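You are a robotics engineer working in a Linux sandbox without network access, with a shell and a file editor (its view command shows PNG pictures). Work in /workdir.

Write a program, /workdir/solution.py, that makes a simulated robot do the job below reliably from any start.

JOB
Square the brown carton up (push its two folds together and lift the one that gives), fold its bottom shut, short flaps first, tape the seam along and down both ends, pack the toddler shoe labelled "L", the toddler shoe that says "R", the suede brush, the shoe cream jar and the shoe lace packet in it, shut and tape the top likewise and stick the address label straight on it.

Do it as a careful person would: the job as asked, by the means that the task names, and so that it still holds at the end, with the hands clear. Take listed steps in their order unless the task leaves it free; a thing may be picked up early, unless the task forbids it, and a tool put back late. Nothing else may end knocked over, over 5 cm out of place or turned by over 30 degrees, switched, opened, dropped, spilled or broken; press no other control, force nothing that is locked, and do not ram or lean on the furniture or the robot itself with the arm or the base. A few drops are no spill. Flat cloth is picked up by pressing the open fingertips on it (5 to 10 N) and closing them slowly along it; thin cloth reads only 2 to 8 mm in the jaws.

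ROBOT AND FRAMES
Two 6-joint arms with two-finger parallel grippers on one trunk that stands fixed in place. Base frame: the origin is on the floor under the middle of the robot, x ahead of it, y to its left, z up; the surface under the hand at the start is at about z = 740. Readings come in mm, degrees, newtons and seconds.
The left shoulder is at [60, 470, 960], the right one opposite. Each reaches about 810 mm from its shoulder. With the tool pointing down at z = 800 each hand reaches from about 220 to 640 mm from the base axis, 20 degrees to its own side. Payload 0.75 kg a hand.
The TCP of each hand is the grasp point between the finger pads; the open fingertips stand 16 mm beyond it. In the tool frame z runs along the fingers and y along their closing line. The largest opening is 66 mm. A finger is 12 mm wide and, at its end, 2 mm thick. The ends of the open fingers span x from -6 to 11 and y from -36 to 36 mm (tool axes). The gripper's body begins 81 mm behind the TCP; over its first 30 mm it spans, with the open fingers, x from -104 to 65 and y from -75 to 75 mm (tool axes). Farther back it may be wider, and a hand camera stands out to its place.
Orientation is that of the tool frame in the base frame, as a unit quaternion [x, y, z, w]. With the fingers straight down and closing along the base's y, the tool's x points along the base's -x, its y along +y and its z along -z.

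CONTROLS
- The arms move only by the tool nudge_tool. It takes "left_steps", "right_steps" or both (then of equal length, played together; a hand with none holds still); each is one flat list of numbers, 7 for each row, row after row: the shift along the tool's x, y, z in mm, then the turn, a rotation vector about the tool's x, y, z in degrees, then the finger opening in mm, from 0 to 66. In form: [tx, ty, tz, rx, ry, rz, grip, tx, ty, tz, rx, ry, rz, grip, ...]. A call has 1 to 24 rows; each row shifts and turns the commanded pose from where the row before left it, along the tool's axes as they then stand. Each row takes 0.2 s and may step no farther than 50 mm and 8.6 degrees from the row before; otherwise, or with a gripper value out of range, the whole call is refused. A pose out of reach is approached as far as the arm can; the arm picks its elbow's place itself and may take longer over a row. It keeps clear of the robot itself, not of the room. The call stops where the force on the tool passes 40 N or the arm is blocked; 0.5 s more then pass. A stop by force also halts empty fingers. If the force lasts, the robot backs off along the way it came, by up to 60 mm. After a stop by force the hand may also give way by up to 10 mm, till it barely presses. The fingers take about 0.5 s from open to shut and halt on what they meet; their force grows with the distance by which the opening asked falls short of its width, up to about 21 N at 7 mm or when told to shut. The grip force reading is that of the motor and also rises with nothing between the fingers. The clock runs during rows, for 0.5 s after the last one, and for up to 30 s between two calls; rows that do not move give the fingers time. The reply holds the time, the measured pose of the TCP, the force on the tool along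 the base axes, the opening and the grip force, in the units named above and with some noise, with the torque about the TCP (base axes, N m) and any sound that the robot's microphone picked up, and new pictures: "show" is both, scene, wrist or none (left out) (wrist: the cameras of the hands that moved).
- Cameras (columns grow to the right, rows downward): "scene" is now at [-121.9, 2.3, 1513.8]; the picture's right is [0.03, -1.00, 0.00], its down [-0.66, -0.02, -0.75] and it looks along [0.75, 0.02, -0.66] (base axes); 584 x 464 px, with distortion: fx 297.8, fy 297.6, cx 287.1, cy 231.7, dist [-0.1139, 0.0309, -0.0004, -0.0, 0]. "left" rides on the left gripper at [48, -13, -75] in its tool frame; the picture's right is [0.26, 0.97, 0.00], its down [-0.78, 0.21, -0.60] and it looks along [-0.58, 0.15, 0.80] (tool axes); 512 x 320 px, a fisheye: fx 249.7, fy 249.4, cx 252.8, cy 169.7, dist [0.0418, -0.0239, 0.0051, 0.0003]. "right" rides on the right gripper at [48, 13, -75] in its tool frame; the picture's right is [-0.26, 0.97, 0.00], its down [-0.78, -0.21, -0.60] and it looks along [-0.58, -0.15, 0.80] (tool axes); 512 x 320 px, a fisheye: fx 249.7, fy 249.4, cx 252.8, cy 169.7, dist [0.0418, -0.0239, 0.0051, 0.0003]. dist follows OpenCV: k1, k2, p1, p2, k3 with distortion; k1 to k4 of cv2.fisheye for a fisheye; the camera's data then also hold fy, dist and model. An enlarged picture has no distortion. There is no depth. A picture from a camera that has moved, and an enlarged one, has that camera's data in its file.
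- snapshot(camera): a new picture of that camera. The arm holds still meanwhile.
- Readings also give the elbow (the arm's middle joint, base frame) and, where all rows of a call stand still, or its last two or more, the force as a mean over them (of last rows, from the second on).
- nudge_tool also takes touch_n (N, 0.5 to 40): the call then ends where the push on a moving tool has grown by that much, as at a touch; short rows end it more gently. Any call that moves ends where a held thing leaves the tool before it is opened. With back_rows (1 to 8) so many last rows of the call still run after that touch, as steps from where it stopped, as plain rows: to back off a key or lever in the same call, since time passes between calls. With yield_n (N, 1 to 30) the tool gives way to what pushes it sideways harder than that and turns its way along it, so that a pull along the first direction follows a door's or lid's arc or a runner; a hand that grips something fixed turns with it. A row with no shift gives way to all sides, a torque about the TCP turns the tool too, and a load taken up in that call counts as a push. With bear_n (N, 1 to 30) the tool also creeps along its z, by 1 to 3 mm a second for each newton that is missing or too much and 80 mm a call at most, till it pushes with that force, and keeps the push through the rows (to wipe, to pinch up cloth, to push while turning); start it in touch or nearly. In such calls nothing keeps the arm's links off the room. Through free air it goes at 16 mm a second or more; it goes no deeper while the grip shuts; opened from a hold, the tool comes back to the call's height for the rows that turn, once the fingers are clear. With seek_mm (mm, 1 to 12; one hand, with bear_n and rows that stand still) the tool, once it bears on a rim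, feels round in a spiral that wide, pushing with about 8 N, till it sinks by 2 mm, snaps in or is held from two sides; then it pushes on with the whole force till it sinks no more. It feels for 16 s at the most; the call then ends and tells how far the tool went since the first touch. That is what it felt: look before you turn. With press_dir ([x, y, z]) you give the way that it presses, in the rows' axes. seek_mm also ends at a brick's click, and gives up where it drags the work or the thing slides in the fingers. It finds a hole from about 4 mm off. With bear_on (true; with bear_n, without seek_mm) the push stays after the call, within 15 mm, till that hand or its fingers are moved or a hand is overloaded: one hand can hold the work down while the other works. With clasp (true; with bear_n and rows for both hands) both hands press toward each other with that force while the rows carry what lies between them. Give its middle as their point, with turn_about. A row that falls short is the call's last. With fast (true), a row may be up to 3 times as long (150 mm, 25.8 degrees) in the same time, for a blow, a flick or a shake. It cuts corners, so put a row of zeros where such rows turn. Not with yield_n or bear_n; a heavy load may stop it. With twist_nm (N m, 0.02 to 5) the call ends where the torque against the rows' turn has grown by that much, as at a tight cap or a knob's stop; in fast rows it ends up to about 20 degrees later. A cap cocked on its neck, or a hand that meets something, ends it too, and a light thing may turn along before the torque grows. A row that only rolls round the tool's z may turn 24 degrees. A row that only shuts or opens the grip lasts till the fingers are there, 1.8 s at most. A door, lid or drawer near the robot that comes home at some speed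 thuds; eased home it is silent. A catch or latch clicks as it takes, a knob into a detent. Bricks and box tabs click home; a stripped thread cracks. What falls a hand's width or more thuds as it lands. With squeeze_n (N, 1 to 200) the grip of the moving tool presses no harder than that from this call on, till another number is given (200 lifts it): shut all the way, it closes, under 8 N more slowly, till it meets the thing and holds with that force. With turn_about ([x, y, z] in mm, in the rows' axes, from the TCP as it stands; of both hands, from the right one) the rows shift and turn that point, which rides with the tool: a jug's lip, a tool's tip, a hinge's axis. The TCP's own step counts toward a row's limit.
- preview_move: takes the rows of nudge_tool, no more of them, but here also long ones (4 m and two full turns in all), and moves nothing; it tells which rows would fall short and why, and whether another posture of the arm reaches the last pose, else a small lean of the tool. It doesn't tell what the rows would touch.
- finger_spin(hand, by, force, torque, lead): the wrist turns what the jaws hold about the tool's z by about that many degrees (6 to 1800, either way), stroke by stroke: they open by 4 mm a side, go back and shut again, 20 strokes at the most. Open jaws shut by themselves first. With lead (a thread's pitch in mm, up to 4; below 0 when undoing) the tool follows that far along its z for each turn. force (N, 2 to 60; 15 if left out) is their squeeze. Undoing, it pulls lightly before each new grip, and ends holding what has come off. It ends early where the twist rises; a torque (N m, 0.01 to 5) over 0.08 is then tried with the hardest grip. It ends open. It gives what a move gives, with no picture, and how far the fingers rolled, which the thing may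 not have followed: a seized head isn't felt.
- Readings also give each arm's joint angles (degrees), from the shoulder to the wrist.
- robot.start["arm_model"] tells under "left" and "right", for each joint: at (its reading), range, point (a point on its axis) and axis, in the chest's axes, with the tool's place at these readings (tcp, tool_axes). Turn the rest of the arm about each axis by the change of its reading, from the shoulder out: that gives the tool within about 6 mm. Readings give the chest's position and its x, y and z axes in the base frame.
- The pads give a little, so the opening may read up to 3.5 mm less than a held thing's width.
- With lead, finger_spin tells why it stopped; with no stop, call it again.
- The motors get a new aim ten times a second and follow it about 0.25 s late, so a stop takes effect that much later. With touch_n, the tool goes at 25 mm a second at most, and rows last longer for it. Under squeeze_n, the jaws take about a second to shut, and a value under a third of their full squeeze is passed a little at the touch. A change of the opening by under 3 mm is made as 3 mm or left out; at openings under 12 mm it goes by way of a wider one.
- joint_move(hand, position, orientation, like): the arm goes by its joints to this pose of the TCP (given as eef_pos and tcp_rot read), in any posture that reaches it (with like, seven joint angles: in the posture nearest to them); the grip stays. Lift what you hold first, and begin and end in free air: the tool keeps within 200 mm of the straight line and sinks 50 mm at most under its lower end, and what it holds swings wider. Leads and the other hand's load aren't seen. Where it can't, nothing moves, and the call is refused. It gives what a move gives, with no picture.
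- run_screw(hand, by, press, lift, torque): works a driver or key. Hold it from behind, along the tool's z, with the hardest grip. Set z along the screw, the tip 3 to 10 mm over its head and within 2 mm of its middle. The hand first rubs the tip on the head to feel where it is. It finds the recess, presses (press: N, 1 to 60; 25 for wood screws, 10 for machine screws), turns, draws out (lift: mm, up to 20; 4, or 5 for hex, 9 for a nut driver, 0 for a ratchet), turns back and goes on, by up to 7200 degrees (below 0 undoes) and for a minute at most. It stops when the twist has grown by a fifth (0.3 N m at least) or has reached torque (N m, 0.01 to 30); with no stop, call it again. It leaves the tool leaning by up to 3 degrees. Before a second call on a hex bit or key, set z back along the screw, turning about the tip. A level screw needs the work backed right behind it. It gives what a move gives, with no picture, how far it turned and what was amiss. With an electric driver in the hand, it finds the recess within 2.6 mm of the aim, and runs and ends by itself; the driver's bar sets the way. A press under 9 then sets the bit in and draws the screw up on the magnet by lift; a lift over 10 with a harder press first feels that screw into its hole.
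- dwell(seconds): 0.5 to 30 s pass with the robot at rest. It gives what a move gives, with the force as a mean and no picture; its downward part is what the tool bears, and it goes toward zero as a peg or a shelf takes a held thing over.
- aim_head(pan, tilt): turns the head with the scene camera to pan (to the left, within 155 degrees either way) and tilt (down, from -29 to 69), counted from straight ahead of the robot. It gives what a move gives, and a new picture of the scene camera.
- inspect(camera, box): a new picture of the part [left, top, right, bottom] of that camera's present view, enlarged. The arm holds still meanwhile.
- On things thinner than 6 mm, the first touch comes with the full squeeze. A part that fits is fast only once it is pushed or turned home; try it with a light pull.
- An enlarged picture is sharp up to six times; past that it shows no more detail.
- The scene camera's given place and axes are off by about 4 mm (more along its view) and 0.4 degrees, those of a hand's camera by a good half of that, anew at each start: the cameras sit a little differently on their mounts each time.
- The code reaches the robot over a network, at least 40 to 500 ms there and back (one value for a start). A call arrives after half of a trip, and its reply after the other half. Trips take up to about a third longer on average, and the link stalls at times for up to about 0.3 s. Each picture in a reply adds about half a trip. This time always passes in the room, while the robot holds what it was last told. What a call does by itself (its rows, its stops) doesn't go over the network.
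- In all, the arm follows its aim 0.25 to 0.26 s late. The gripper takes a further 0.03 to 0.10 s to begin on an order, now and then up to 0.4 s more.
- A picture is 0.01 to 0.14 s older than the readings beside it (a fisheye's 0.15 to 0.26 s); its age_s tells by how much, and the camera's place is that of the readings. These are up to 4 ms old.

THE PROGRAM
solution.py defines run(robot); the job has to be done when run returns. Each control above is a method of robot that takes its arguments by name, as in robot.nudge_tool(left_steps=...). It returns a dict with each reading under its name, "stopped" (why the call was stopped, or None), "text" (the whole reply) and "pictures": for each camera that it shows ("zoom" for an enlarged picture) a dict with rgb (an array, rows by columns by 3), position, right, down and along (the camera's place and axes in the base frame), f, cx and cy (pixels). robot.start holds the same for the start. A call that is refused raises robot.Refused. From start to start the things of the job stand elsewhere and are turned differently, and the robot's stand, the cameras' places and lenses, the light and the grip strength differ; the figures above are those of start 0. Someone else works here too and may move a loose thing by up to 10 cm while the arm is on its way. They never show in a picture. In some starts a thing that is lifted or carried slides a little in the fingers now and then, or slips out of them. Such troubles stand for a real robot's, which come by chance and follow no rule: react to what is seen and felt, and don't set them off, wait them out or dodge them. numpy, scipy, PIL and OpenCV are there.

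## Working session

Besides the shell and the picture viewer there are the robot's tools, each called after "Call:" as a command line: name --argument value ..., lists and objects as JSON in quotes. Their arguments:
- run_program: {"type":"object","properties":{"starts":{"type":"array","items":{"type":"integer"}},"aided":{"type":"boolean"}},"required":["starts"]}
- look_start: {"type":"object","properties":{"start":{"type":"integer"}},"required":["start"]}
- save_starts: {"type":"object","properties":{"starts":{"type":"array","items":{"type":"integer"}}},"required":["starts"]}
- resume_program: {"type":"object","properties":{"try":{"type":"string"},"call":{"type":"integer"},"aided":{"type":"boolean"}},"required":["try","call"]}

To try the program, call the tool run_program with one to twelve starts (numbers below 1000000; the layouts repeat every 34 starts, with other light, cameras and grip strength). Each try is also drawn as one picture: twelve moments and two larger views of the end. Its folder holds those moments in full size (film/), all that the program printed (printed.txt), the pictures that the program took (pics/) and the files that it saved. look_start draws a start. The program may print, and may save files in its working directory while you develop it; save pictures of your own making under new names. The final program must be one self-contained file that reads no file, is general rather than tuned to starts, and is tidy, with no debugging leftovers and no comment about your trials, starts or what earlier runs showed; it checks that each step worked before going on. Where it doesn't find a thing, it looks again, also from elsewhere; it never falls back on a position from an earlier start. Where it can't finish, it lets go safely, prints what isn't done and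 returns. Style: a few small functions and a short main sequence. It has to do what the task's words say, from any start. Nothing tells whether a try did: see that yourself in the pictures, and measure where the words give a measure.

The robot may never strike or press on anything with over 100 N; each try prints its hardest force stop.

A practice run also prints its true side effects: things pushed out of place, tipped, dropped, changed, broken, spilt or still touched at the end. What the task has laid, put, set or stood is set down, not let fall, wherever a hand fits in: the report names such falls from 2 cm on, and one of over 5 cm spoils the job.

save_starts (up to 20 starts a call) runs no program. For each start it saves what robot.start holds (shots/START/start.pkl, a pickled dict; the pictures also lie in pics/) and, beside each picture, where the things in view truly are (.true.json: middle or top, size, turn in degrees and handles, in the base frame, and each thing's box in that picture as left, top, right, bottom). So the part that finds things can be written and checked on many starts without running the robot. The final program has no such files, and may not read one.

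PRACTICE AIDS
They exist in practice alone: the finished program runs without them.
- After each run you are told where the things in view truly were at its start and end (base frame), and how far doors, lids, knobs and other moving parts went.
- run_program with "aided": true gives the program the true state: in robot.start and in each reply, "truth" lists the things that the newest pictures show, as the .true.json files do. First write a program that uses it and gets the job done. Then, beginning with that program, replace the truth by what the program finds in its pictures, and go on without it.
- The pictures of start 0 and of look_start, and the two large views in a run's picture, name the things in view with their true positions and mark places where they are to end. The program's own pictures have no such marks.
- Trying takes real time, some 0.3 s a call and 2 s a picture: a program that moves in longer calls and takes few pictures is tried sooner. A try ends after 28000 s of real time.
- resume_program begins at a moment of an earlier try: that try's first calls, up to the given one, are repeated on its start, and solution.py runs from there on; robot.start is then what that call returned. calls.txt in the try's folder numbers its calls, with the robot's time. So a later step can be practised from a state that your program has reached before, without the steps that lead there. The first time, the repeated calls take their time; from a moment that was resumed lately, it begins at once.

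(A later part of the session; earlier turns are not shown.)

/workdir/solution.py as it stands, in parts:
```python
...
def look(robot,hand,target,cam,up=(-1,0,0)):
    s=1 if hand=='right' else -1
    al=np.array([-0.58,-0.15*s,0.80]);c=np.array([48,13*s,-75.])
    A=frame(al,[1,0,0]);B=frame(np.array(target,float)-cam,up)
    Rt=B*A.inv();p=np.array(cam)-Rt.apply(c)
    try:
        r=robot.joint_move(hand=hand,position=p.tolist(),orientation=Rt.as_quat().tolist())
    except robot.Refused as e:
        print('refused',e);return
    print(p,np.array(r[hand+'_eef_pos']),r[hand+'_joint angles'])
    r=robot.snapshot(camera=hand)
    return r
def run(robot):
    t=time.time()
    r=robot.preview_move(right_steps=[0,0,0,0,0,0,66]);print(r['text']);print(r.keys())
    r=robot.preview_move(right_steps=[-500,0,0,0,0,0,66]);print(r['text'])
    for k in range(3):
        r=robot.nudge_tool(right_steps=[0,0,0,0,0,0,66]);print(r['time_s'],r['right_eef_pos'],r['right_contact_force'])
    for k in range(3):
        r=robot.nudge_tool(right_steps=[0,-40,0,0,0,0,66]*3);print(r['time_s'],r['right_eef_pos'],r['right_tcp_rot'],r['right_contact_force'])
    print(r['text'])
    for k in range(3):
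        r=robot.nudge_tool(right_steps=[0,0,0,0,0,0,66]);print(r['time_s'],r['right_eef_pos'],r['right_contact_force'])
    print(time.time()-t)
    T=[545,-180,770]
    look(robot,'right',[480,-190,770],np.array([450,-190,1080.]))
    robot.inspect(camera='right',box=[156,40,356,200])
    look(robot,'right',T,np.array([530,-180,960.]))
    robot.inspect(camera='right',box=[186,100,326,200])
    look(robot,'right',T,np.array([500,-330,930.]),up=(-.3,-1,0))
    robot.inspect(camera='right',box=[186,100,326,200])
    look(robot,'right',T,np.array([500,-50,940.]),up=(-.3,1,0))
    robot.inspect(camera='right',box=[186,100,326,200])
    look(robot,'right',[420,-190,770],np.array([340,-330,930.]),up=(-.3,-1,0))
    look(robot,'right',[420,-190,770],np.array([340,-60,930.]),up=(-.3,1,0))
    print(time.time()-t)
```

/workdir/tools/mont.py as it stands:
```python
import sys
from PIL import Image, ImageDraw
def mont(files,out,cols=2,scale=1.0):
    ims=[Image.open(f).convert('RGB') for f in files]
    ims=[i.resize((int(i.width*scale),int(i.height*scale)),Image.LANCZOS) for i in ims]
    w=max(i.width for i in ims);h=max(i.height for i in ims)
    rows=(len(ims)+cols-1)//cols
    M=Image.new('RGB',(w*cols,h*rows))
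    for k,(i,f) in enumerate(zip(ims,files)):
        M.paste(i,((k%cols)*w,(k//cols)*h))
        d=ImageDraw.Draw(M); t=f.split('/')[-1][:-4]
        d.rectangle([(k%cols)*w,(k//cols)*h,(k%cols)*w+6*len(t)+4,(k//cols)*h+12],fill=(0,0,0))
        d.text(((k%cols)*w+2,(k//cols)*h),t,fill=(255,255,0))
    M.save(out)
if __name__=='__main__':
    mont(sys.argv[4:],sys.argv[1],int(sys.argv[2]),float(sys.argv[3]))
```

View /workdir/v/a.png

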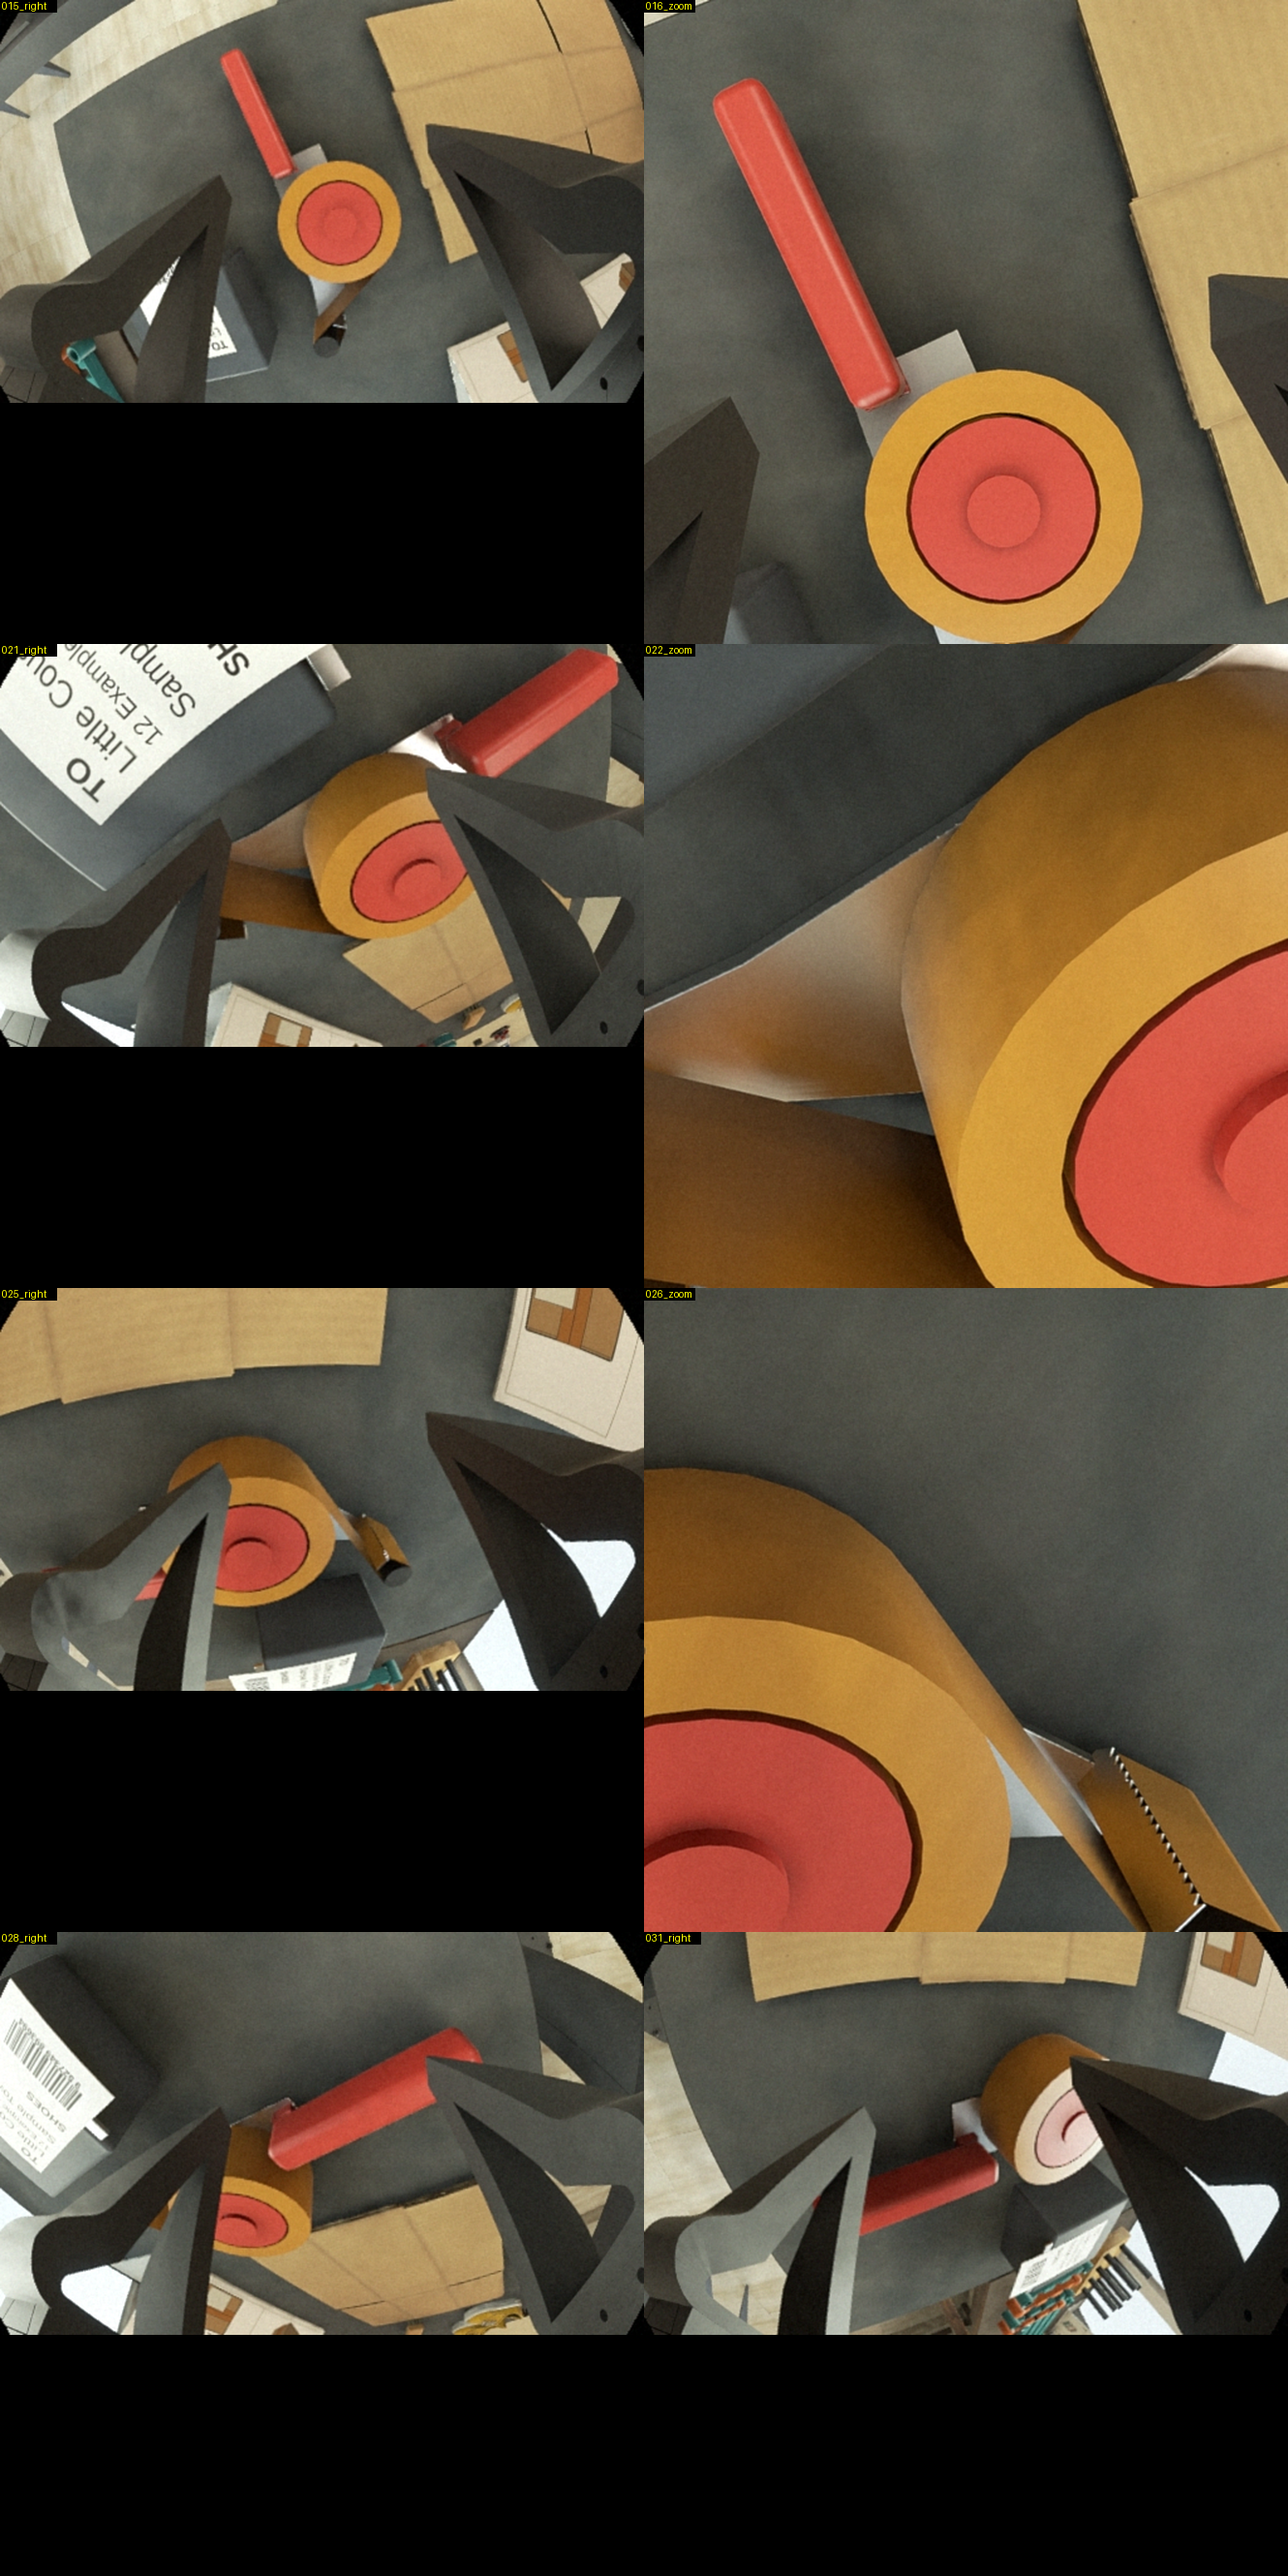

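```bash
cd /workdir; cat > dev/kin.py <<'EOF'
import numpy as np
import cv2
from scipy.spatial.transform import Rotation as Rot
from scipy.optimize import least_squares

TABLE = 740.0
UP = np.array([0.0, 0.0, 1.0])
JOINT_LIMITS = np.array([[-175, 175], [-104, 70], [2, 178], [-175, 175], [-105, 126], [-175, 175]], float)


def vec(*a):
    return np.array(a, float)


def unit(v):
    v = np.asarray(v, float)
    return v / np.linalg.norm(v)


def turn(axis, degrees):
    return Rot.from_rotvec(unit(axis) * np.radians(degrees)).as_matrix()


def rotvec(m):
    return Rot.from_matrix(m).as_rotvec(degrees=True)


def from_rotvec(v):
    return Rot.from_rotvec(np.asarray(v, float), degrees=True).as_matrix()


def axes(z, x=None, y=None):
    """Rotation matrix with the given z axis, and its x or y axis as near as may be to the one given."""
    z = unit(z)
    if x is None:
        x = np.cross(y, z)
    x = unit(np.asarray(x, float) - z * np.dot(x, z))
    return np.c_[x, np.cross(z, x), z]


def pose(p=(0, 0, 0), r=None):
    t = np.eye(4)
    t[:3, 3] = p
    if r is not None:
        t[:3, :3] = r
    return t


def inv(t):
    return pose(-t[:3, :3].T @ t[:3, 3], t[:3, :3].T)


def at(t, p):
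    return np.asarray(p, float) @ t[:3, :3].T + t[:3, 3]


def shifted(t, d):
    return pose(t[:3, 3] + d, t[:3, :3])


def blend(a, b, s):
    return pose(a[:3, 3] + s * (b[:3, 3] - a[:3, 3]), a[:3, :3] @ from_rotvec(s * rotvec(a[:3, :3].T @ b[:3, :3])))


UPPER, FORE, HAND, BEND = 305.9, 300.0, 200.0, 11.31


def shoulder(side):
    return vec(60, 470 * side, 960)


def arm_frames(side, q):
    """Frames after each joint, and the TCP last. side is 1 for the left arm and -1 for the right."""
    ry, rz = (lambda a: turn((0, 1, 0), a)), (lambda a: turn((0, 0, 1), a))
    f1 = pose(shoulder(side), rz(-side * q[0]))
    f2 = f1 @ pose(r=ry(q[1]))
    f3 = f2 @ pose(ry(BEND) @ vec(0, 0, UPPER), ry(q[2]))
    f4 = f3 @ pose(r=rz(-side * q[3]))
    f5 = f4 @ pose((0, 0, FORE), ry(q[4]))
    f6 = f5 @ pose(r=rz(-side * q[5]))
    return [f1, f2, f3, f4, f5, f6, f6 @ pose((0, 0, HAND))]


def arm_postures(side, t):
    """The joint angles (elbow up, wrist either way) that give the TCP pose t."""
    w = t[:3, 3] - HAND * t[:3, 2] - shoulder(side)
    d = np.linalg.norm(w)
    if not 100 < d < UPPER + FORE - 0.5:
        return []
    q1 = -side * np.degrees(np.arctan2(w[1], w[0]))
    lean = np.degrees(np.arctan2(np.hypot(w[0], w[1]), w[2]) - np.arccos((UPPER ** 2 + d * d - FORE ** 2) / (2 * UPPER * d)))
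    q3 = BEND + np.degrees(np.arccos((d * d - UPPER ** 2 - FORE ** 2) / (2 * UPPER * FORE)))
    q2 = lean - BEND
    m = (turn(UP, -side * q1) @ turn((0, 1, 0), q2 + q3)).T @ t[:3, :3]
    out = []
    for s in (1, -1):
        q5 = s * np.degrees(np.arccos(np.clip(m[2, 2], -1, 1)))
        q4 = -side * np.degrees(np.arctan2(s * m[1, 2], s * m[0, 2]))
        q6 = -side * np.degrees(np.arctan2(s * m[2, 1], -s * m[2, 0]))
        out.append(vec(q1, q2, q3, q4, q5, q6))
    return out


def joint_room(q):
    return float(np.min(np.minimum(q - JOINT_LIMITS[:, 0], JOINT_LIMITS[:, 1] - q)))


class View:
    """A picture with its camera's model."""

    def __init__(self, pic):
        self.rgb = np.ascontiguousarray(pic['rgb'])
        self.f = vec(pic['f'], pic.get('fy', pic['f']))
        self.c = vec(pic['cx'], pic['cy'])
        self.model = pic.get('model')
        self.dist = np.asarray(pic.get('dist', np.zeros(5)), float)
        r = Rot.from_matrix(np.c_[pic['right'], pic['down'], pic['along']]).as_matrix()
        self.pose = pose(pic['position'], r)

    def project(self, points):
        p = at(inv(self.pose), np.atleast_2d(points))
        k = self.dist
        if self.model == 'fisheye':
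            r = np.hypot(p[:, 0], p[:, 1]) + 1e-9
            a = np.arctan2(r, p[:, 2])
            b = np.minimum(a, 1.5) ** 2
            xy = p[:, :2] * (a * (1 + b * (k[0] + b * (k[1] + b * (k[2] + b * k[3])))) / r)[:, None]
        else:
            x, y = (p[:, :2] / np.maximum(p[:, 2:], 1e-3)).T
            r2 = np.minimum(x * x + y * y, 4)
            g = 1 + r2 * (k[0] + r2 * (k[1] + r2 * k[4]))
            xy = np.c_[x * g + 2 * k[2] * x * y + k[3] * (r2 + 2 * x * x), y * g + k[2] * (r2 + 2 * y * y) + 2 * k[3] * x * y]
        return xy * self.f + self.c

    def rays(self, pixels):
        d = (np.atleast_2d(np.asarray(pixels, float)) - self.c) / self.f
        k = self.dist
        if self.model == 'fisheye':
            rd = np.hypot(d[:, 0], d[:, 1]) + 1e-9
            a = rd.copy()
            for _ in range(8):
                b = a * a
                a = rd / (1 + b * (k[0] + b * (k[1] + b * (k[2] + b * k[3]))))
            v = np.c_[d * (np.sin(a) / rd)[:, None], np.cos(a)]
        else:
            xy = cv2.undistortPoints(d[:, None], np.eye(3), k)[:, 0]
            v = np.c_[xy, np.ones(len(d))]
            v /= np.linalg.norm(v, axis=1)[:, None]
        return v @ self.pose[:3, :3].T

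    def on_plane(self, pixels, z):
        v = self.rays(pixels)
        o = self.pose[:3, 3]
        return o + v * ((z - o[2]) / v[:, 2])[:, None]

    def flat(self, frame, xs, ys):
        """The picture as it falls on the xy plane of frame: rows follow xs and columns ys."""
        gx, gy = np.meshgrid(xs, ys, indexing='ij')
        uv = self.project(at(frame, np.c_[gx.ravel(), gy.ravel(), np.zeros(gx.size)])).astype(np.float32)
        return cv2.remap(self.rgb, uv[:, 0].reshape(gx.shape), uv[:, 1].reshape(gx.shape), cv2.INTER_LINEAR)
EOF
cat > tools/t.py <<'EOF'
import sys,json,pickle,glob,os
sys.path.insert(0,'/workdir/dev')
from kin import *
from PIL import Image
np.set_printoptions(precision=1,suppress=True,linewidth=160)
def load(path):
    path=path.replace('.png','').replace('.json','')
    d=json.load(open(path+'.json')); d['rgb']=np.array(Image.open(path+'.png').convert('RGB'))
    return View(d)
def last(k=-1): return sorted(glob.glob('/workdir/runs/*'),key=lambda s:int(os.path.basename(s).split('_')[0]))[k]
def save(a,n='a'): Image.fromarray(a).save(f'/workdir/v/{n}.png')
EOF
python3 - <<'EOF'
import sys; sys.path.insert(0,'/workdir/tools')
from t import *
for s in range(4):
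    d=pickle.load(open(f'shots/{s}/start.pkl','rb'))
    for h,side in (('left',1),('right',-1)):
        q=np.delete(d[h+'_joint angles'],2)
        T=arm_frames(side,q)[-1]
        M=pose(d[h+'_eef_pos'],Rot.from_quat(d[h+'_tcp_rot']).as_matrix())
        print(T[:3,3]-M[:3,3],rotvec(T[:3,:3].T@M[:3,:3]),arm_postures(side,M)[0]-q, (inv(M)@View(d['pictures'][h]).pose)[:3,3])
for q,p in (([18.2, 39.6,  74.0, 14.0, 73.7, -60.3],[ 510, -273,  840.]),([57.3, 24.0, 100.8, 150.3, -44.8, -29.8],[ 372.3,-112.9,856.9])):
    print(arm_frames(-1,q)[-1][:3,3]-p)
np.set_printoptions(precision=4)
for h in ('left','right'):
    M=pose(d[h+'_eef_pos'],Rot.from_quat(d[h+'_tcp_rot']).as_matrix())
    print((inv(M)@View(d['pictures'][h]).pose))
EOF
```

```text
[ 0.3 -0.2 -0.3] [-0.1 -0.  -0.1] [ 0.  -0.1  0.  -0.1  0.1  0.1] [ 48.1 -12.1 -75.2]
[ 0.2 -0.  -0.3] [-0.  -0.1 -0. ] [ 0.  -0.   0.  -0.1 -0.   0. ] [ 47.5  12.7 -75.8]
[ 0.5 -0.3 -0.4] [-0.1  0.   0. ] [ 0.  -0.1  0.  -0.1  0.1  0. ] [ 47.2 -12.5 -74.8]
[ 0.5  0.2 -0.3] [ 0.   0.1 -0. ] [ 0.  -0.   0.   0.   0.1  0. ] [ 47.9  12.5 -75.5]
[ 0.3 -0.3 -0.2] [-0.  -0.1  0. ] [ 0.  -0.1  0.1 -0.1 -0.  -0. ] [ 48.3 -13.1 -75.5]
[-0.2  0.5 -0.4] [0.1 0.1 0.1] [-0.1  0.  -0.1  0.   0.2  0. ] [ 47.6  12.9 -75.9]
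[ 0.5 -0.3 -0.4] [-0.  -0.1 -0. ] [ 0.  -0.2  0.1 -0.1 -0.   0. ] [ 47.5 -12.1 -75.3]
[ 0.2  0.5 -0.6] [0.  0.  0.1] [-0.  -0.1  0.   0.   0.1  0.1] [ 47.6  12.5 -75.5]
[ 0.2 -0.1 -0.4]
[ 0.3  0.5 -0. ]
[[  0.2555  -0.7759  -0.5768  47.5037]
 [  0.9668   0.2048   0.1527 -12.0963]
 [ -0.0003  -0.5967   0.8025 -75.3216]
 [  0.       0.       0.       1.    ]]
[[ -0.2558  -0.7748  -0.5782  47.5789]
 [  0.9667  -0.2051  -0.1528  12.5388]
 [ -0.0002  -0.598    0.8015 -75.4504]
 [  0.       0.       0.       1.    ]]
```

```bash
cd /workdir; python3 - <<'EOF'
import sys; sys.path.insert(0,'/workdir/tools')
from t import *
xs=np.arange(720,250,-1.);ys=np.arange(380,-420,-1.)
out=[]
for f in ['004_start7/pics/004_scene','005_start7/pics/000_right','005_start7/pics/015_right','005_start7/pics/031_right']:
    v=load('runs/'+f)
    im=v.flat(pose((0,0,752)),xs,ys).copy()
    def px(x,y): return (int(round(380-y)),int(round(720-x)))
    for a,b in [((441-50,-90),(441+50,-90)),((441-50,320),(441+50,320)),((441-136,320),(441-136,-90)),((441+136,320),(441+136,-90)),((441-136,150),(441+136,150)),((391,320),(391,-90)),((491,320),(491,-90))]:
        cv2.line(im,px(*a),px(*b),(0,255,255),1)
    out.append(im)
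save(np.vstack([np.hstack(out[:2]),np.hstack(out[2:])]))
EOF
```

```text
(no output)
```

View /workdir/v/a.png

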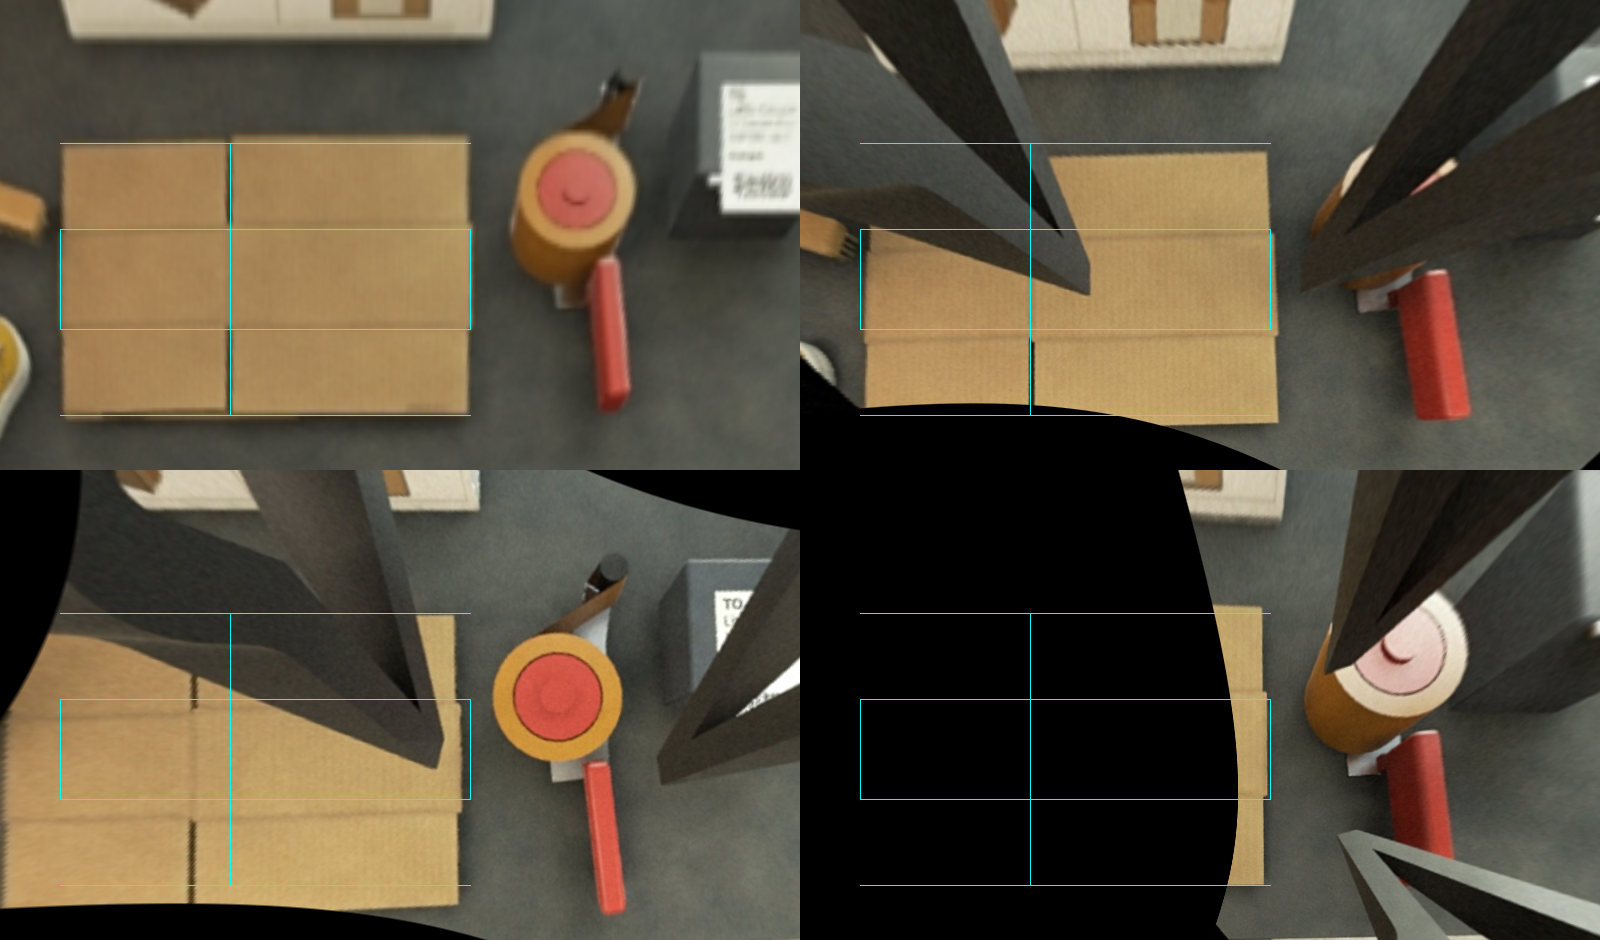

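```bash
cd /workdir; cat > dev/base.py <<'EOF'
import json, pickle, time
np.set_printoptions(precision=1, suppress=True, linewidth=200)
SIDE = {'left': 1, 'right': -1}


def log(*a):
    with open('log.txt', 'a') as f:
        print(*a, file=f)


class Rig:
    def __init__(self, robot, state=None):
        self.robot, self.last, self.calls = robot, robot.start, 0
        self.aim = {h: self.tcp(h) for h in SIDE}
        self.grip = {h: 66.0 for h in SIDE}
        self.mem = {}
        self.states = {}
        self.trace = []
        if state:
            self.aim, self.grip, self.mem, self.calls = state['aim'], state['grip'], state['mem'], state['calls']

    def mark(self, name):
        self.states[name] = pickle.dumps(dict(aim=self.aim, grip=self.grip, mem=self.mem, calls=self.calls))
        pickle.dump(self.states, open('states.pkl', 'wb'))
        log('== mark', name, 'call', self.calls, 't', self.last['time_s'])

    def call(self, name, **kw):
        r = getattr(self.robot, name)(**kw)
        self.calls += 1
        if 'left_eef_pos' in r:
            self.last = r
        self.reply = r
        self.trace.append(dict(n=self.calls, name=name, aim={h: a.copy() for h, a in self.aim.items()}, r={k: v for k, v in r.items() if k != 'pictures'}))
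        return r

    def dump(self):
        pickle.dump(self.trace, open('trace.pkl', 'wb'))

    def tcp(self, hand):
        return pose(self.last[hand + '_eef_pos'], Rot.from_quat(self.last[hand + '_tcp_rot']).as_matrix())

    def force(self, hand):
        return np.array(self.last[hand + '_contact_force'])

    def width(self, hand):
        return self.last[hand + '_gripper_width']

    def joints(self, hand):
        return np.delete(self.last[hand + '_joint angles'], 2)

    def say(self, hand, tag=''):
        t, a = self.tcp(hand), self.aim[hand]
        r = self.last
        extra = [l for l in r['text'].split('\n') if not l.startswith(('left', 'right', 'chest', 'head', 'time_s'))]
        log(f'#{self.calls} {tag} {hand[0]} p', t[:3, 3], 'off', t[:3, 3] - a[:3, 3], rotvec(t[:3, :3] @ a[:3, :3].T), 'F', self.force(hand), 'M', np.array(r[hand + '_wrist_torque']) * 100,
            'w', self.width(hand), 'q', np.round(self.joints(hand)).astype(int), *extra)

    def truth(self, word):
        return [t for t in self.reply.get('truth') or self.last.get('truth', []) if word in t['name']]

    def tell(self, *words):
        for w in words:
            log('   ', '; '.join(f"{t['name'].replace('brown carton', 'c')} " + (f"{t['now']:.0f}" if 'now' in t else f"{t.get('centre', t.get('top'))} yaw {t['yaw']} tilt {t.get('tilt')}") for t in self.truth(w)))

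    def move(self, speed=150.0, spin=40.0, grip=None, rest=0, **kw):
        """Lead the hands through lists of poses."""
        paths = {h: kw.pop(h) for h in SIDE if h in kw}
        paths = {h: [p] if isinstance(p, np.ndarray) else list(p) for h, p in paths.items()}
        if grip is not None:
            self.grip.update(grip if isinstance(grip, dict) else {h: grip for h in paths})
        steps, prev = [], {h: self.aim[h] for h in paths}
        for k in range(max(map(len, paths.values()))):
            goal = {h: p[min(k, len(p) - 1)] for h, p in paths.items()}
            n = max(max(np.linalg.norm(goal[h][:3, 3] - prev[h][:3, 3]) / min(speed * 0.2, 49), np.linalg.norm(rotvec(prev[h][:3, :3].T @ goal[h][:3, :3])) / min(spin * 0.2, 8.5)) for h in paths)
            n = max(int(np.ceil(n - 1e-6)), 1)
            steps += [{h: blend(prev[h], goal[h], (i + 1) / n) for h in paths} for i in range(n)]
            prev = goal
        steps += [prev] * rest
        for k in range(0, len(steps), 24):
            rows = {}
            for h in paths:
                rows[h + '_steps'] = []
                for s in steps[k:k + 24]:
                    d = inv(self.aim[h]) @ s[h]
                    rows[h + '_steps'] += [round(float(x), 4) for x in (*d[:3, 3], *rotvec(d[:3, :3]), self.grip[h])]
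                    self.aim[h] = s[h]
            r = self.call('nudge_tool', **rows, **kw)
            if r['stopped']:
                for h in paths:
                    self.say(h, 'STOP')
                    self.aim[h] = self.tcp(h)
                return r['stopped']

    def settle(self, tries=2, **goals):
        for _ in range(tries):
            self.move(**{h: pose(self.aim[h][:3, 3] + g[:3, 3] - self.tcp(h)[:3, 3], g[:3, :3] @ self.tcp(h)[:3, :3].T @ self.aim[h][:3, :3]) for h, g in goals.items()}, rest=1)

    def swing(self, hand, t, like=None):
        kw = {} if like is None else dict(like=[float(x) for x in np.insert(like, 2, 0)])
        self.call('joint_move', hand=hand, position=t[:3, 3].tolist(), orientation=Rot.from_matrix(t[:3, :3]).as_quat().tolist(), **kw)
        self.aim[hand] = t

    def jaws(self, hand, width, rest=1, **kw):
        self.move(**{hand: self.aim[hand]}, grip=width, rest=rest, **kw)

    def snap(self, cam):
        return View(self.call('snapshot', camera=cam)['pictures'][cam])

    def head(self, pan, tilt):
        self.scene = View(self.call('aim_head', pan=pan, tilt=tilt)['pictures']['scene'])
        self.mem['scene'] = self.scene
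        return self.scene

    def zoom(self, point, half, cam='scene', view=None):
        v = view or self.mem['scene']
        u = v.project(point)[0]
        s = half * v.f[0] / np.linalg.norm(point - v.pose[:3, 3])
        h, w = v.rgb.shape[:2]
        s = min(s, h / 2 - 1)
        u = np.clip(u, [s * w / h, s], [w - s * w / h, h - s])
        return View(self.call('inspect', camera=cam, box=[int(u[0] - s * w / h), int(u[1] - s), int(u[0] + s * w / h), int(u[1] + s)])['pictures']['zoom'])


DOWN = axes(-UP, x=(-1, 0, 0))


def run(robot):
    g = Rig(robot, pickle.loads(STATE) if STATE else None)
    try:
        main(g)
    finally:
        g.mark('end')
        g.dump()
EOF
cat > tools/b.py <<'EOF'
"""b.py exp.py [run mark]: build solution.py from the dev parts"""
import sys,pickle,glob,os,io
parts=['dev/kin.py','dev/base.py']+[p for p in sys.argv[1].split(',')]
src='\n'.join(open('/workdir/'+p).read() for p in parts)
st=None
if len(sys.argv)>2:
    d=glob.glob('/workdir/runs/%03d_*'%int(sys.argv[2]))[0]
    S=pickle.load(open(d+'/states.pkl','rb')); st=S[sys.argv[3]]
    class U(pickle.Unpickler):
        def find_class(s,m,n):
            try: return super().find_class(m,n)
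            except Exception: return type(n,(),{})
    print(os.path.basename(d),'call',U(io.BytesIO(st)).load()['calls'])
open('/workdir/solution.py','w').write(src+'\nSTATE = %r\n'%st)
compile(src,'s','exec')
EOF
cat > tools/l.sh <<'EOF'
#!/bin/bash
# l.sh [cols scale pattern]: log and montage of the last run
cd /workdir; d=$(ls -d runs/* | sort -t/ -k2 -n | tail -1); echo $d; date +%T; cut -c1-260 $d/log.txt 2>/dev/null
if [ -n "$1" ]; then python3 tools/mont.py v/a.png $1 $2 $(ls $d/pics/*${3}.png | grep -v /000_); fi
EOF
chmod +x tools/l.sh
sed -i "s/self.mem\['scene'\] = self.scene/self.mem['scene'] = {k: v for k, v in self.reply['pictures']['scene'].items() if k != 'rgb'}/; s/v = view or self.mem\['scene'\]/v = view or View(dict(self.mem['scene'], rgb=np.zeros((464, 584, 3), np.uint8)))/" dev/base.py
cat > dev/e2.py <<'EOF'
def main(g):
    g.move(right=pose((400,-250,980),DOWN),left=pose((250,600,1080),DOWN))
    g.head(-10,48)
    g.zoom(vec(455,-198,770),110)
    # look straight down on the roller
    cam=inv(g.tcp('right'))@View(g.robot.start['pictures']['right']).pose if False else None
    g.move(right=pose((505,-195,865),turn((0,1,0),-10)@DOWN)); g.settle(1,right=pose((505,-195,865),turn((0,1,0),-10)@DOWN))
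    v=g.snap('right'); g.zoom(vec(590,-205,790),35,'right',v)
    T=pose((575,-205,865),turn((0,1,0),10)@DOWN)
    g.move(right=T); g.settle(1,right=T); g.say('right')
    v=g.snap('right'); g.zoom(vec(590,-205,790),30,'right',v)
    T=pose((425,-222,830),turn(UP,5)@DOWN)
    g.move(right=T); g.settle(right=T); g.say('right')
    g.snap('right')
    g.mark('above')
EOF
python3 tools/b.py dev/e2.py
```

```text
(no output)
```

Call:
run_program --starts '[7]' --aided true

```text
start 7: the program ran to its end; ended at 19 s after 15 calls; force stops 0; side effects: none; picture: runs/006_start7/film.png
truly, at the start (base frame, mm): brown carton middle [441.0, 200.0, 742.0], turned -90.0 degrees; toddler shoe middle [371.0, 485.0, 762.0], turned 0.0 degrees; brown carton inside top [396.0, 200.0, 828.0], turned -90.0 degrees; toddler shoe middle [330.0, 391.0, 762.0], turned -23.0 degrees; suede brush middle [506.0, 379.0, 754.0], turned -109.0 degrees; shoe cream jar middle [595.0, 498.0, 759.0], turned -172.0 degrees; shoe lace packet middle [680.0, 501.0, 751.0], turned -179.0 degrees; address label middle [511.0, -350.0, 815.0], turned -90.0 degrees; brown carton back bottom flap middle [347.0, 30.0, 752.0], turned to 0.0 degrees (shut 90.0, open 0.0); brown carton back wall middle [441.0, 30.0, 752.0], turned to 178.0 degrees (shut 90.0, open 0.0); brown carton back top flap middle [535.0, 30.0, 752.0], turned to 0.0 degrees (shut 90.0, open 0.0); brown carton front bottom flap middle [347.0, 200.0, 742.0], turned to 0.0 degrees (shut 90.0, open 0.0); brown carton left bottom flap middle [351.0, 235.0, 749.0], turned to 0.0 degrees (shut 90.0, open 0.0); brown carton left wall middle [441.0, 235.0, 749.0], turned to 2.0 degrees (shut 90.0, open 0.0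); red tape gun middle [455.0, -198.0, 769.0], turned 5.0 degrees; brown carton left top flap middle [531.0, 235.0, 749.0], turned to 0.0 degrees (shut 90.0, open 0.0)
truly, at the end (base frame, mm): brown carton middle [441.0, 200.0, 742.0], turned -90.0 degrees; toddler shoe middle [371.0, 485.0, 762.0], turned 0.0 degrees; brown carton inside top [396.0, 200.0, 828.0], turned -90.0 degrees; toddler shoe middle [330.0, 391.0, 762.0], turned -23.0 degrees; suede brush middle [506.0, 379.0, 754.0], turned -109.0 degrees; shoe cream jar middle [595.0, 498.0, 759.0], turned -172.0 degrees; shoe lace packet middle [680.0, 501.0, 751.0], turned -179.0 degrees; address label middle [511.0, -350.0, 815.0], turned -90.0 degrees; red tape gun middle [451.0, -198.0, 769.0], turned 5.0 degrees; label feeder middle [537.0, -350.0, 777.0], turned -90.0 degrees; brown carton right wall middle [441.0, -5.0, 745.0], turned to 2.0 degrees (shut 90.0, open 0.0); brown carton right bottom flap middle [351.0, -5.0, 745.0], turned to -0.0 degrees (shut 90.0, open 0.0); brown carton back wall middle [441.0, 30.0, 752.0], turned to 178.0 degrees (shut 90.0, open 0.0); brown carton back bottom flap middle [347.0, 30.0, 752.0], turned to 0.0 degrees (shut 90.0, open 0.0); brown carton back top flap middle [535.0, 30.0, 752.0], turned to 0.0 degrees (shut 90.0, open 0.0); middle side bar middle [620.0, -578.0, 760.0], turned -90.0 degrees
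truly, parts that move: brown carton back bottom flap turns from 90 (shut) to 0 (open) degrees: 0 at the start, 0 to 0 on the way, 0 at the end; brown carton back wall turns from 90 (shut) to 0 (open) degrees: 178 at the start, 178 to 178 on the way, 178 at the end; brown carton back top flap turns from 90 (shut) to 0 (open) degrees: 0 at the start, 0 to 0 on the way, 0 at the end; brown carton front bottom flap turns from 90 (shut) to 0 (open) degrees: 0 at the start, 0 to 0 on the way, 0 at the end; brown carton left bottom flap turns from 90 (shut) to 0 (open) degrees: 0 at the start, 0 to 0 on the way, 0 at the end; brown carton left wall turns from 90 (shut) to 0 (open) degrees: 2 at the start, 2 to 2 on the way, 2 at the end; brown carton left top flap turns from 90 (shut) to 0 (open) degrees: 0 at the start, 0 to 0 on the way, 0 at the end; brown carton front top flap turns from 90 (shut) to 0 (open) degrees: 0 at the start, 0 to 0 on the way, 0 at the end
```

```bash
cd /workdir; tools/l.sh 3 0.9
```

```text
runs/006_start7
20:47:08
#9  r p [ 565.7 -202.4  865.3] off [-18.2   5.2   1. ] [ 1.1 -3.7 -0.3] F [-7.2 -3.1  0.6] M [  3. -24.  -7.] w 65.9 q [ 26  67  16   4 104  27]
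#14  r p [ 427.5 -220.6  837.9] off [-18.6   3.6 -10.7] [ 1.1 -3.9 -0.3] F [-4.8 -2.9 -1.1] M [ 14. -21.  -4.] w 65.9 q [34 27 96  0 56 29]
== mark above call 15 t 17.9
== mark end call 15 t 17.9
```

View /workdir/v/a.png

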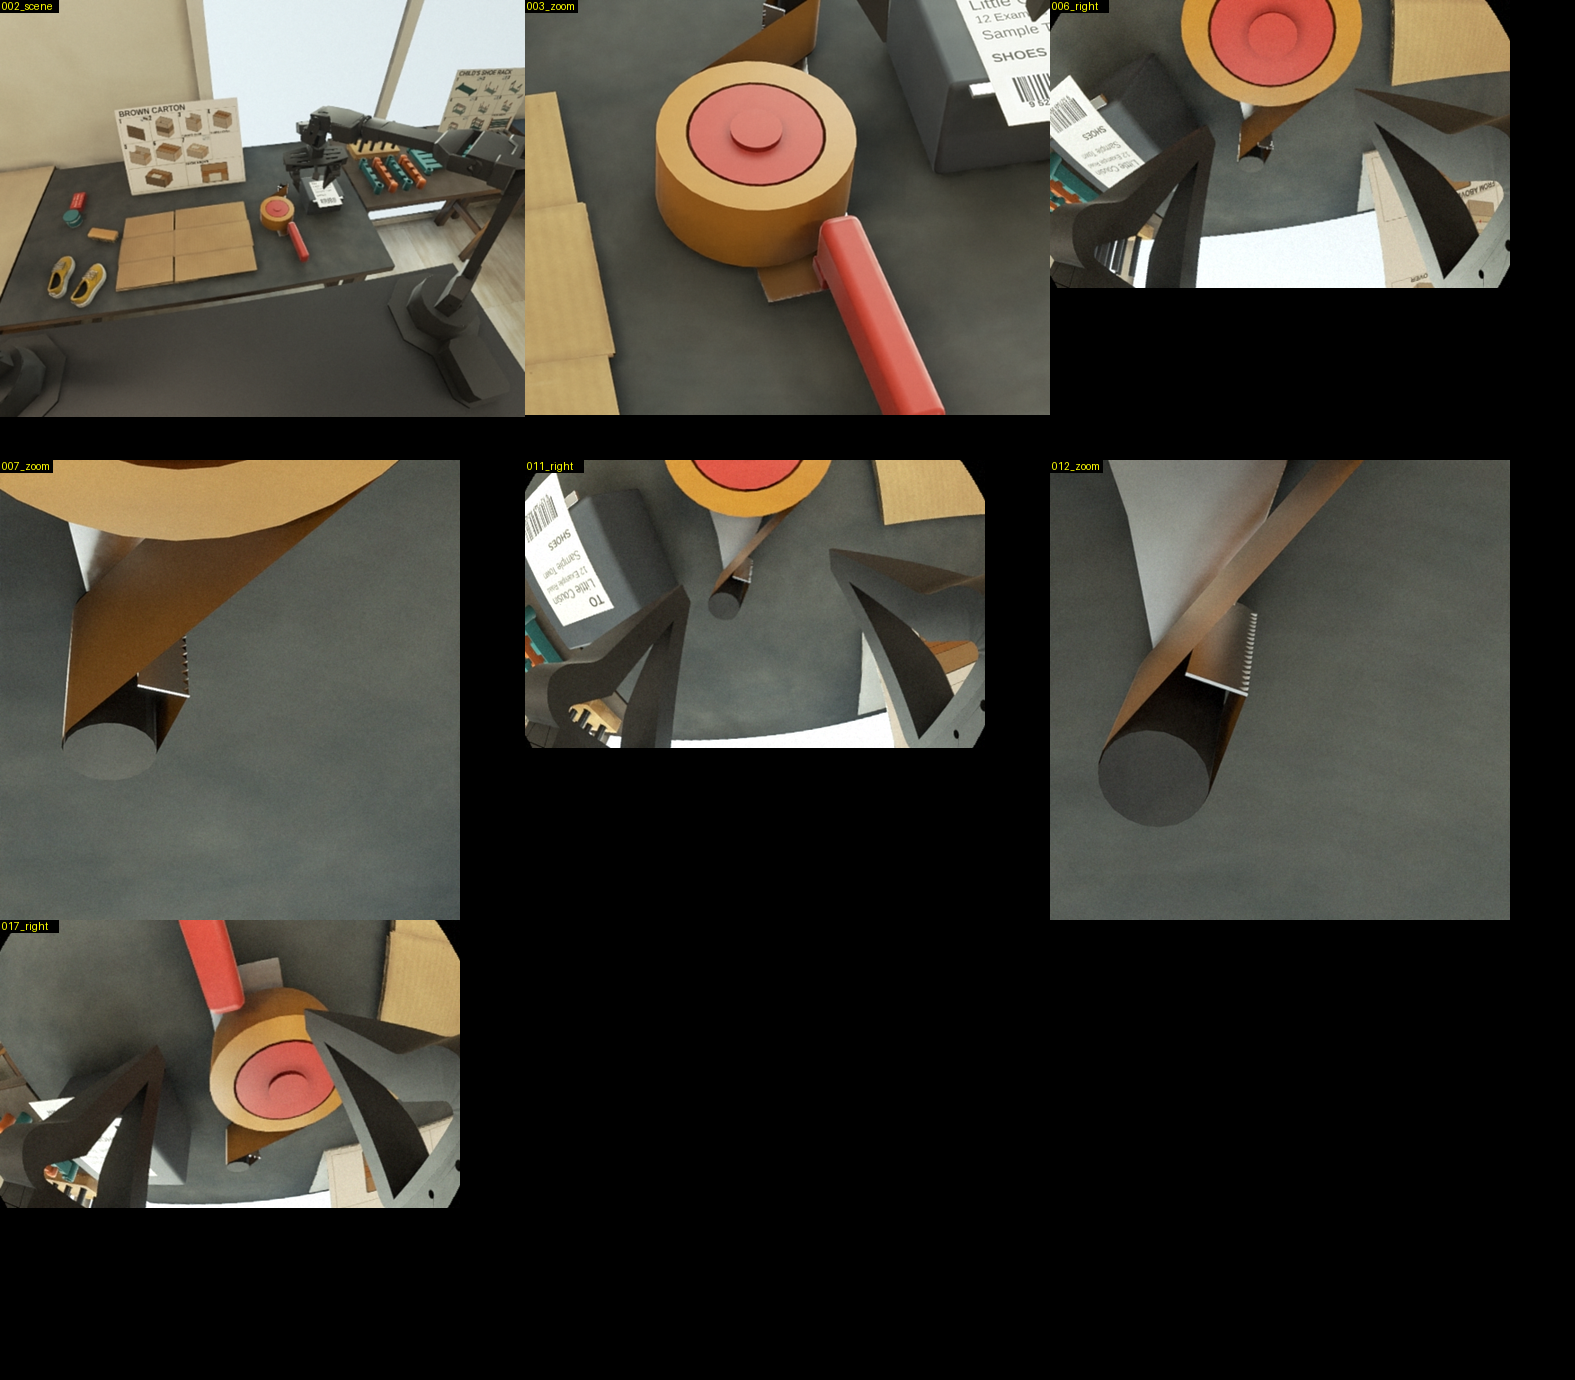

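```bash
cd /workdir; cat >> tools/t.py <<'EOF'
class _U(pickle.Unpickler):
    def find_class(s,m,n):
        try: return super().find_class(m,n)
        except Exception: return type(n,(),{})
def run_dir(n): return glob.glob('/workdir/runs/%03d_*'%n)[0]
def trace(n): return _U(open(run_dir(n)+'/trace.pkl','rb')).load()
def pic(n,k): return load(glob.glob(run_dir(n)+'/pics/%03d_*.png'%k)[0])
def grid(im,xs,ys,step=20,col=(0,255,255)):
    im=im.copy(); ov=im.copy()
    for i,x in enumerate(xs):
        if abs(x/step-round(x/step))<1e-6: cv2.line(ov,(0,i),(im.shape[1],i),col,1); cv2.putText(im,str(int(round(x))),(0,i-2),0,0.35,(255,255,0))
    for j,y in enumerate(ys):
        if abs(y/step-round(y/step))<1e-6: cv2.line(ov,(j,0),(j,im.shape[0]),col,1); cv2.putText(im,str(int(round(y))),(j+2,10),0,0.35,(255,255,0))
    return cv2.addWeighted(im,0.75,ov,0.25,0)
EOF
python3 - <<'EOF'
import sys; sys.path.insert(0,'/workdir/tools')
from t import *
for e in trace(6):
    print(e['n'],[(t['centre'],t['size']) for t in e['r'].get('truth',[]) if 'gun' in t['name']],[l for l in e['r']['text'].split('\n') if not l.startswith(('left','right','chest','head','time'))])
F=pose((455,-198,792),turn(UP,5))
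xs=np.arange(170,-170,-.4);ys=np.arange(80,-80,-.4)
out=[grid(pic(*k).flat(F,xs,ys),xs,ys) for k in [(4,7),(5,15),(6,11)]]
save(np.hstack(out))
EOF
```

```text
1 [([455.0, -198.0, 769.0], [307.0, 125.0, 58.0])] []
2 [([455.0, -198.0, 769.0], [307.0, 125.0, 58.0])] []
3 [([455.0, -198.0, 769.0], [307.0, 125.0, 58.0])] ['5.95 times; it has an f, cx and cy of its own']
4 [([455.0, -198.0, 769.0], [307.0, 125.0, 58.0])] []
5 [([455.0, -198.0, 769.0], [307.0, 125.0, 58.0])] []
6 [([455.0, -198.0, 769.0], [307.0, 125.0, 58.0])] ['taken']
7 [([455.0, -198.0, 769.0], [307.0, 125.0, 58.0])] ['3.58 times; it has an f, cx and cy of its own']
8 [([455.0, -198.0, 769.0], [307.0, 125.0, 58.0])] []
9 [([455.0, -198.0, 769.0], [307.0, 125.0, 58.0])] []
10 [([455.0, -198.0, 769.0], [307.0, 125.0, 58.0])] ['taken']
11 [([455.0, -198.0, 769.0], [307.0, 125.0, 58.0])] ['3.49 times; it has an f, cx and cy of its own']
12 [([451.0, -198.0, 769.0], [307.0, 125.0, 58.0])] []
13 [([451.0, -198.0, 769.0], [307.0, 125.0, 58.0])] []
14 [([451.0, -198.0, 769.0], [307.0, 125.0, 58.0])] []
15 [([451.0, -198.0, 769.0], [307.0, 125.0, 58.0])] ['taken']
```

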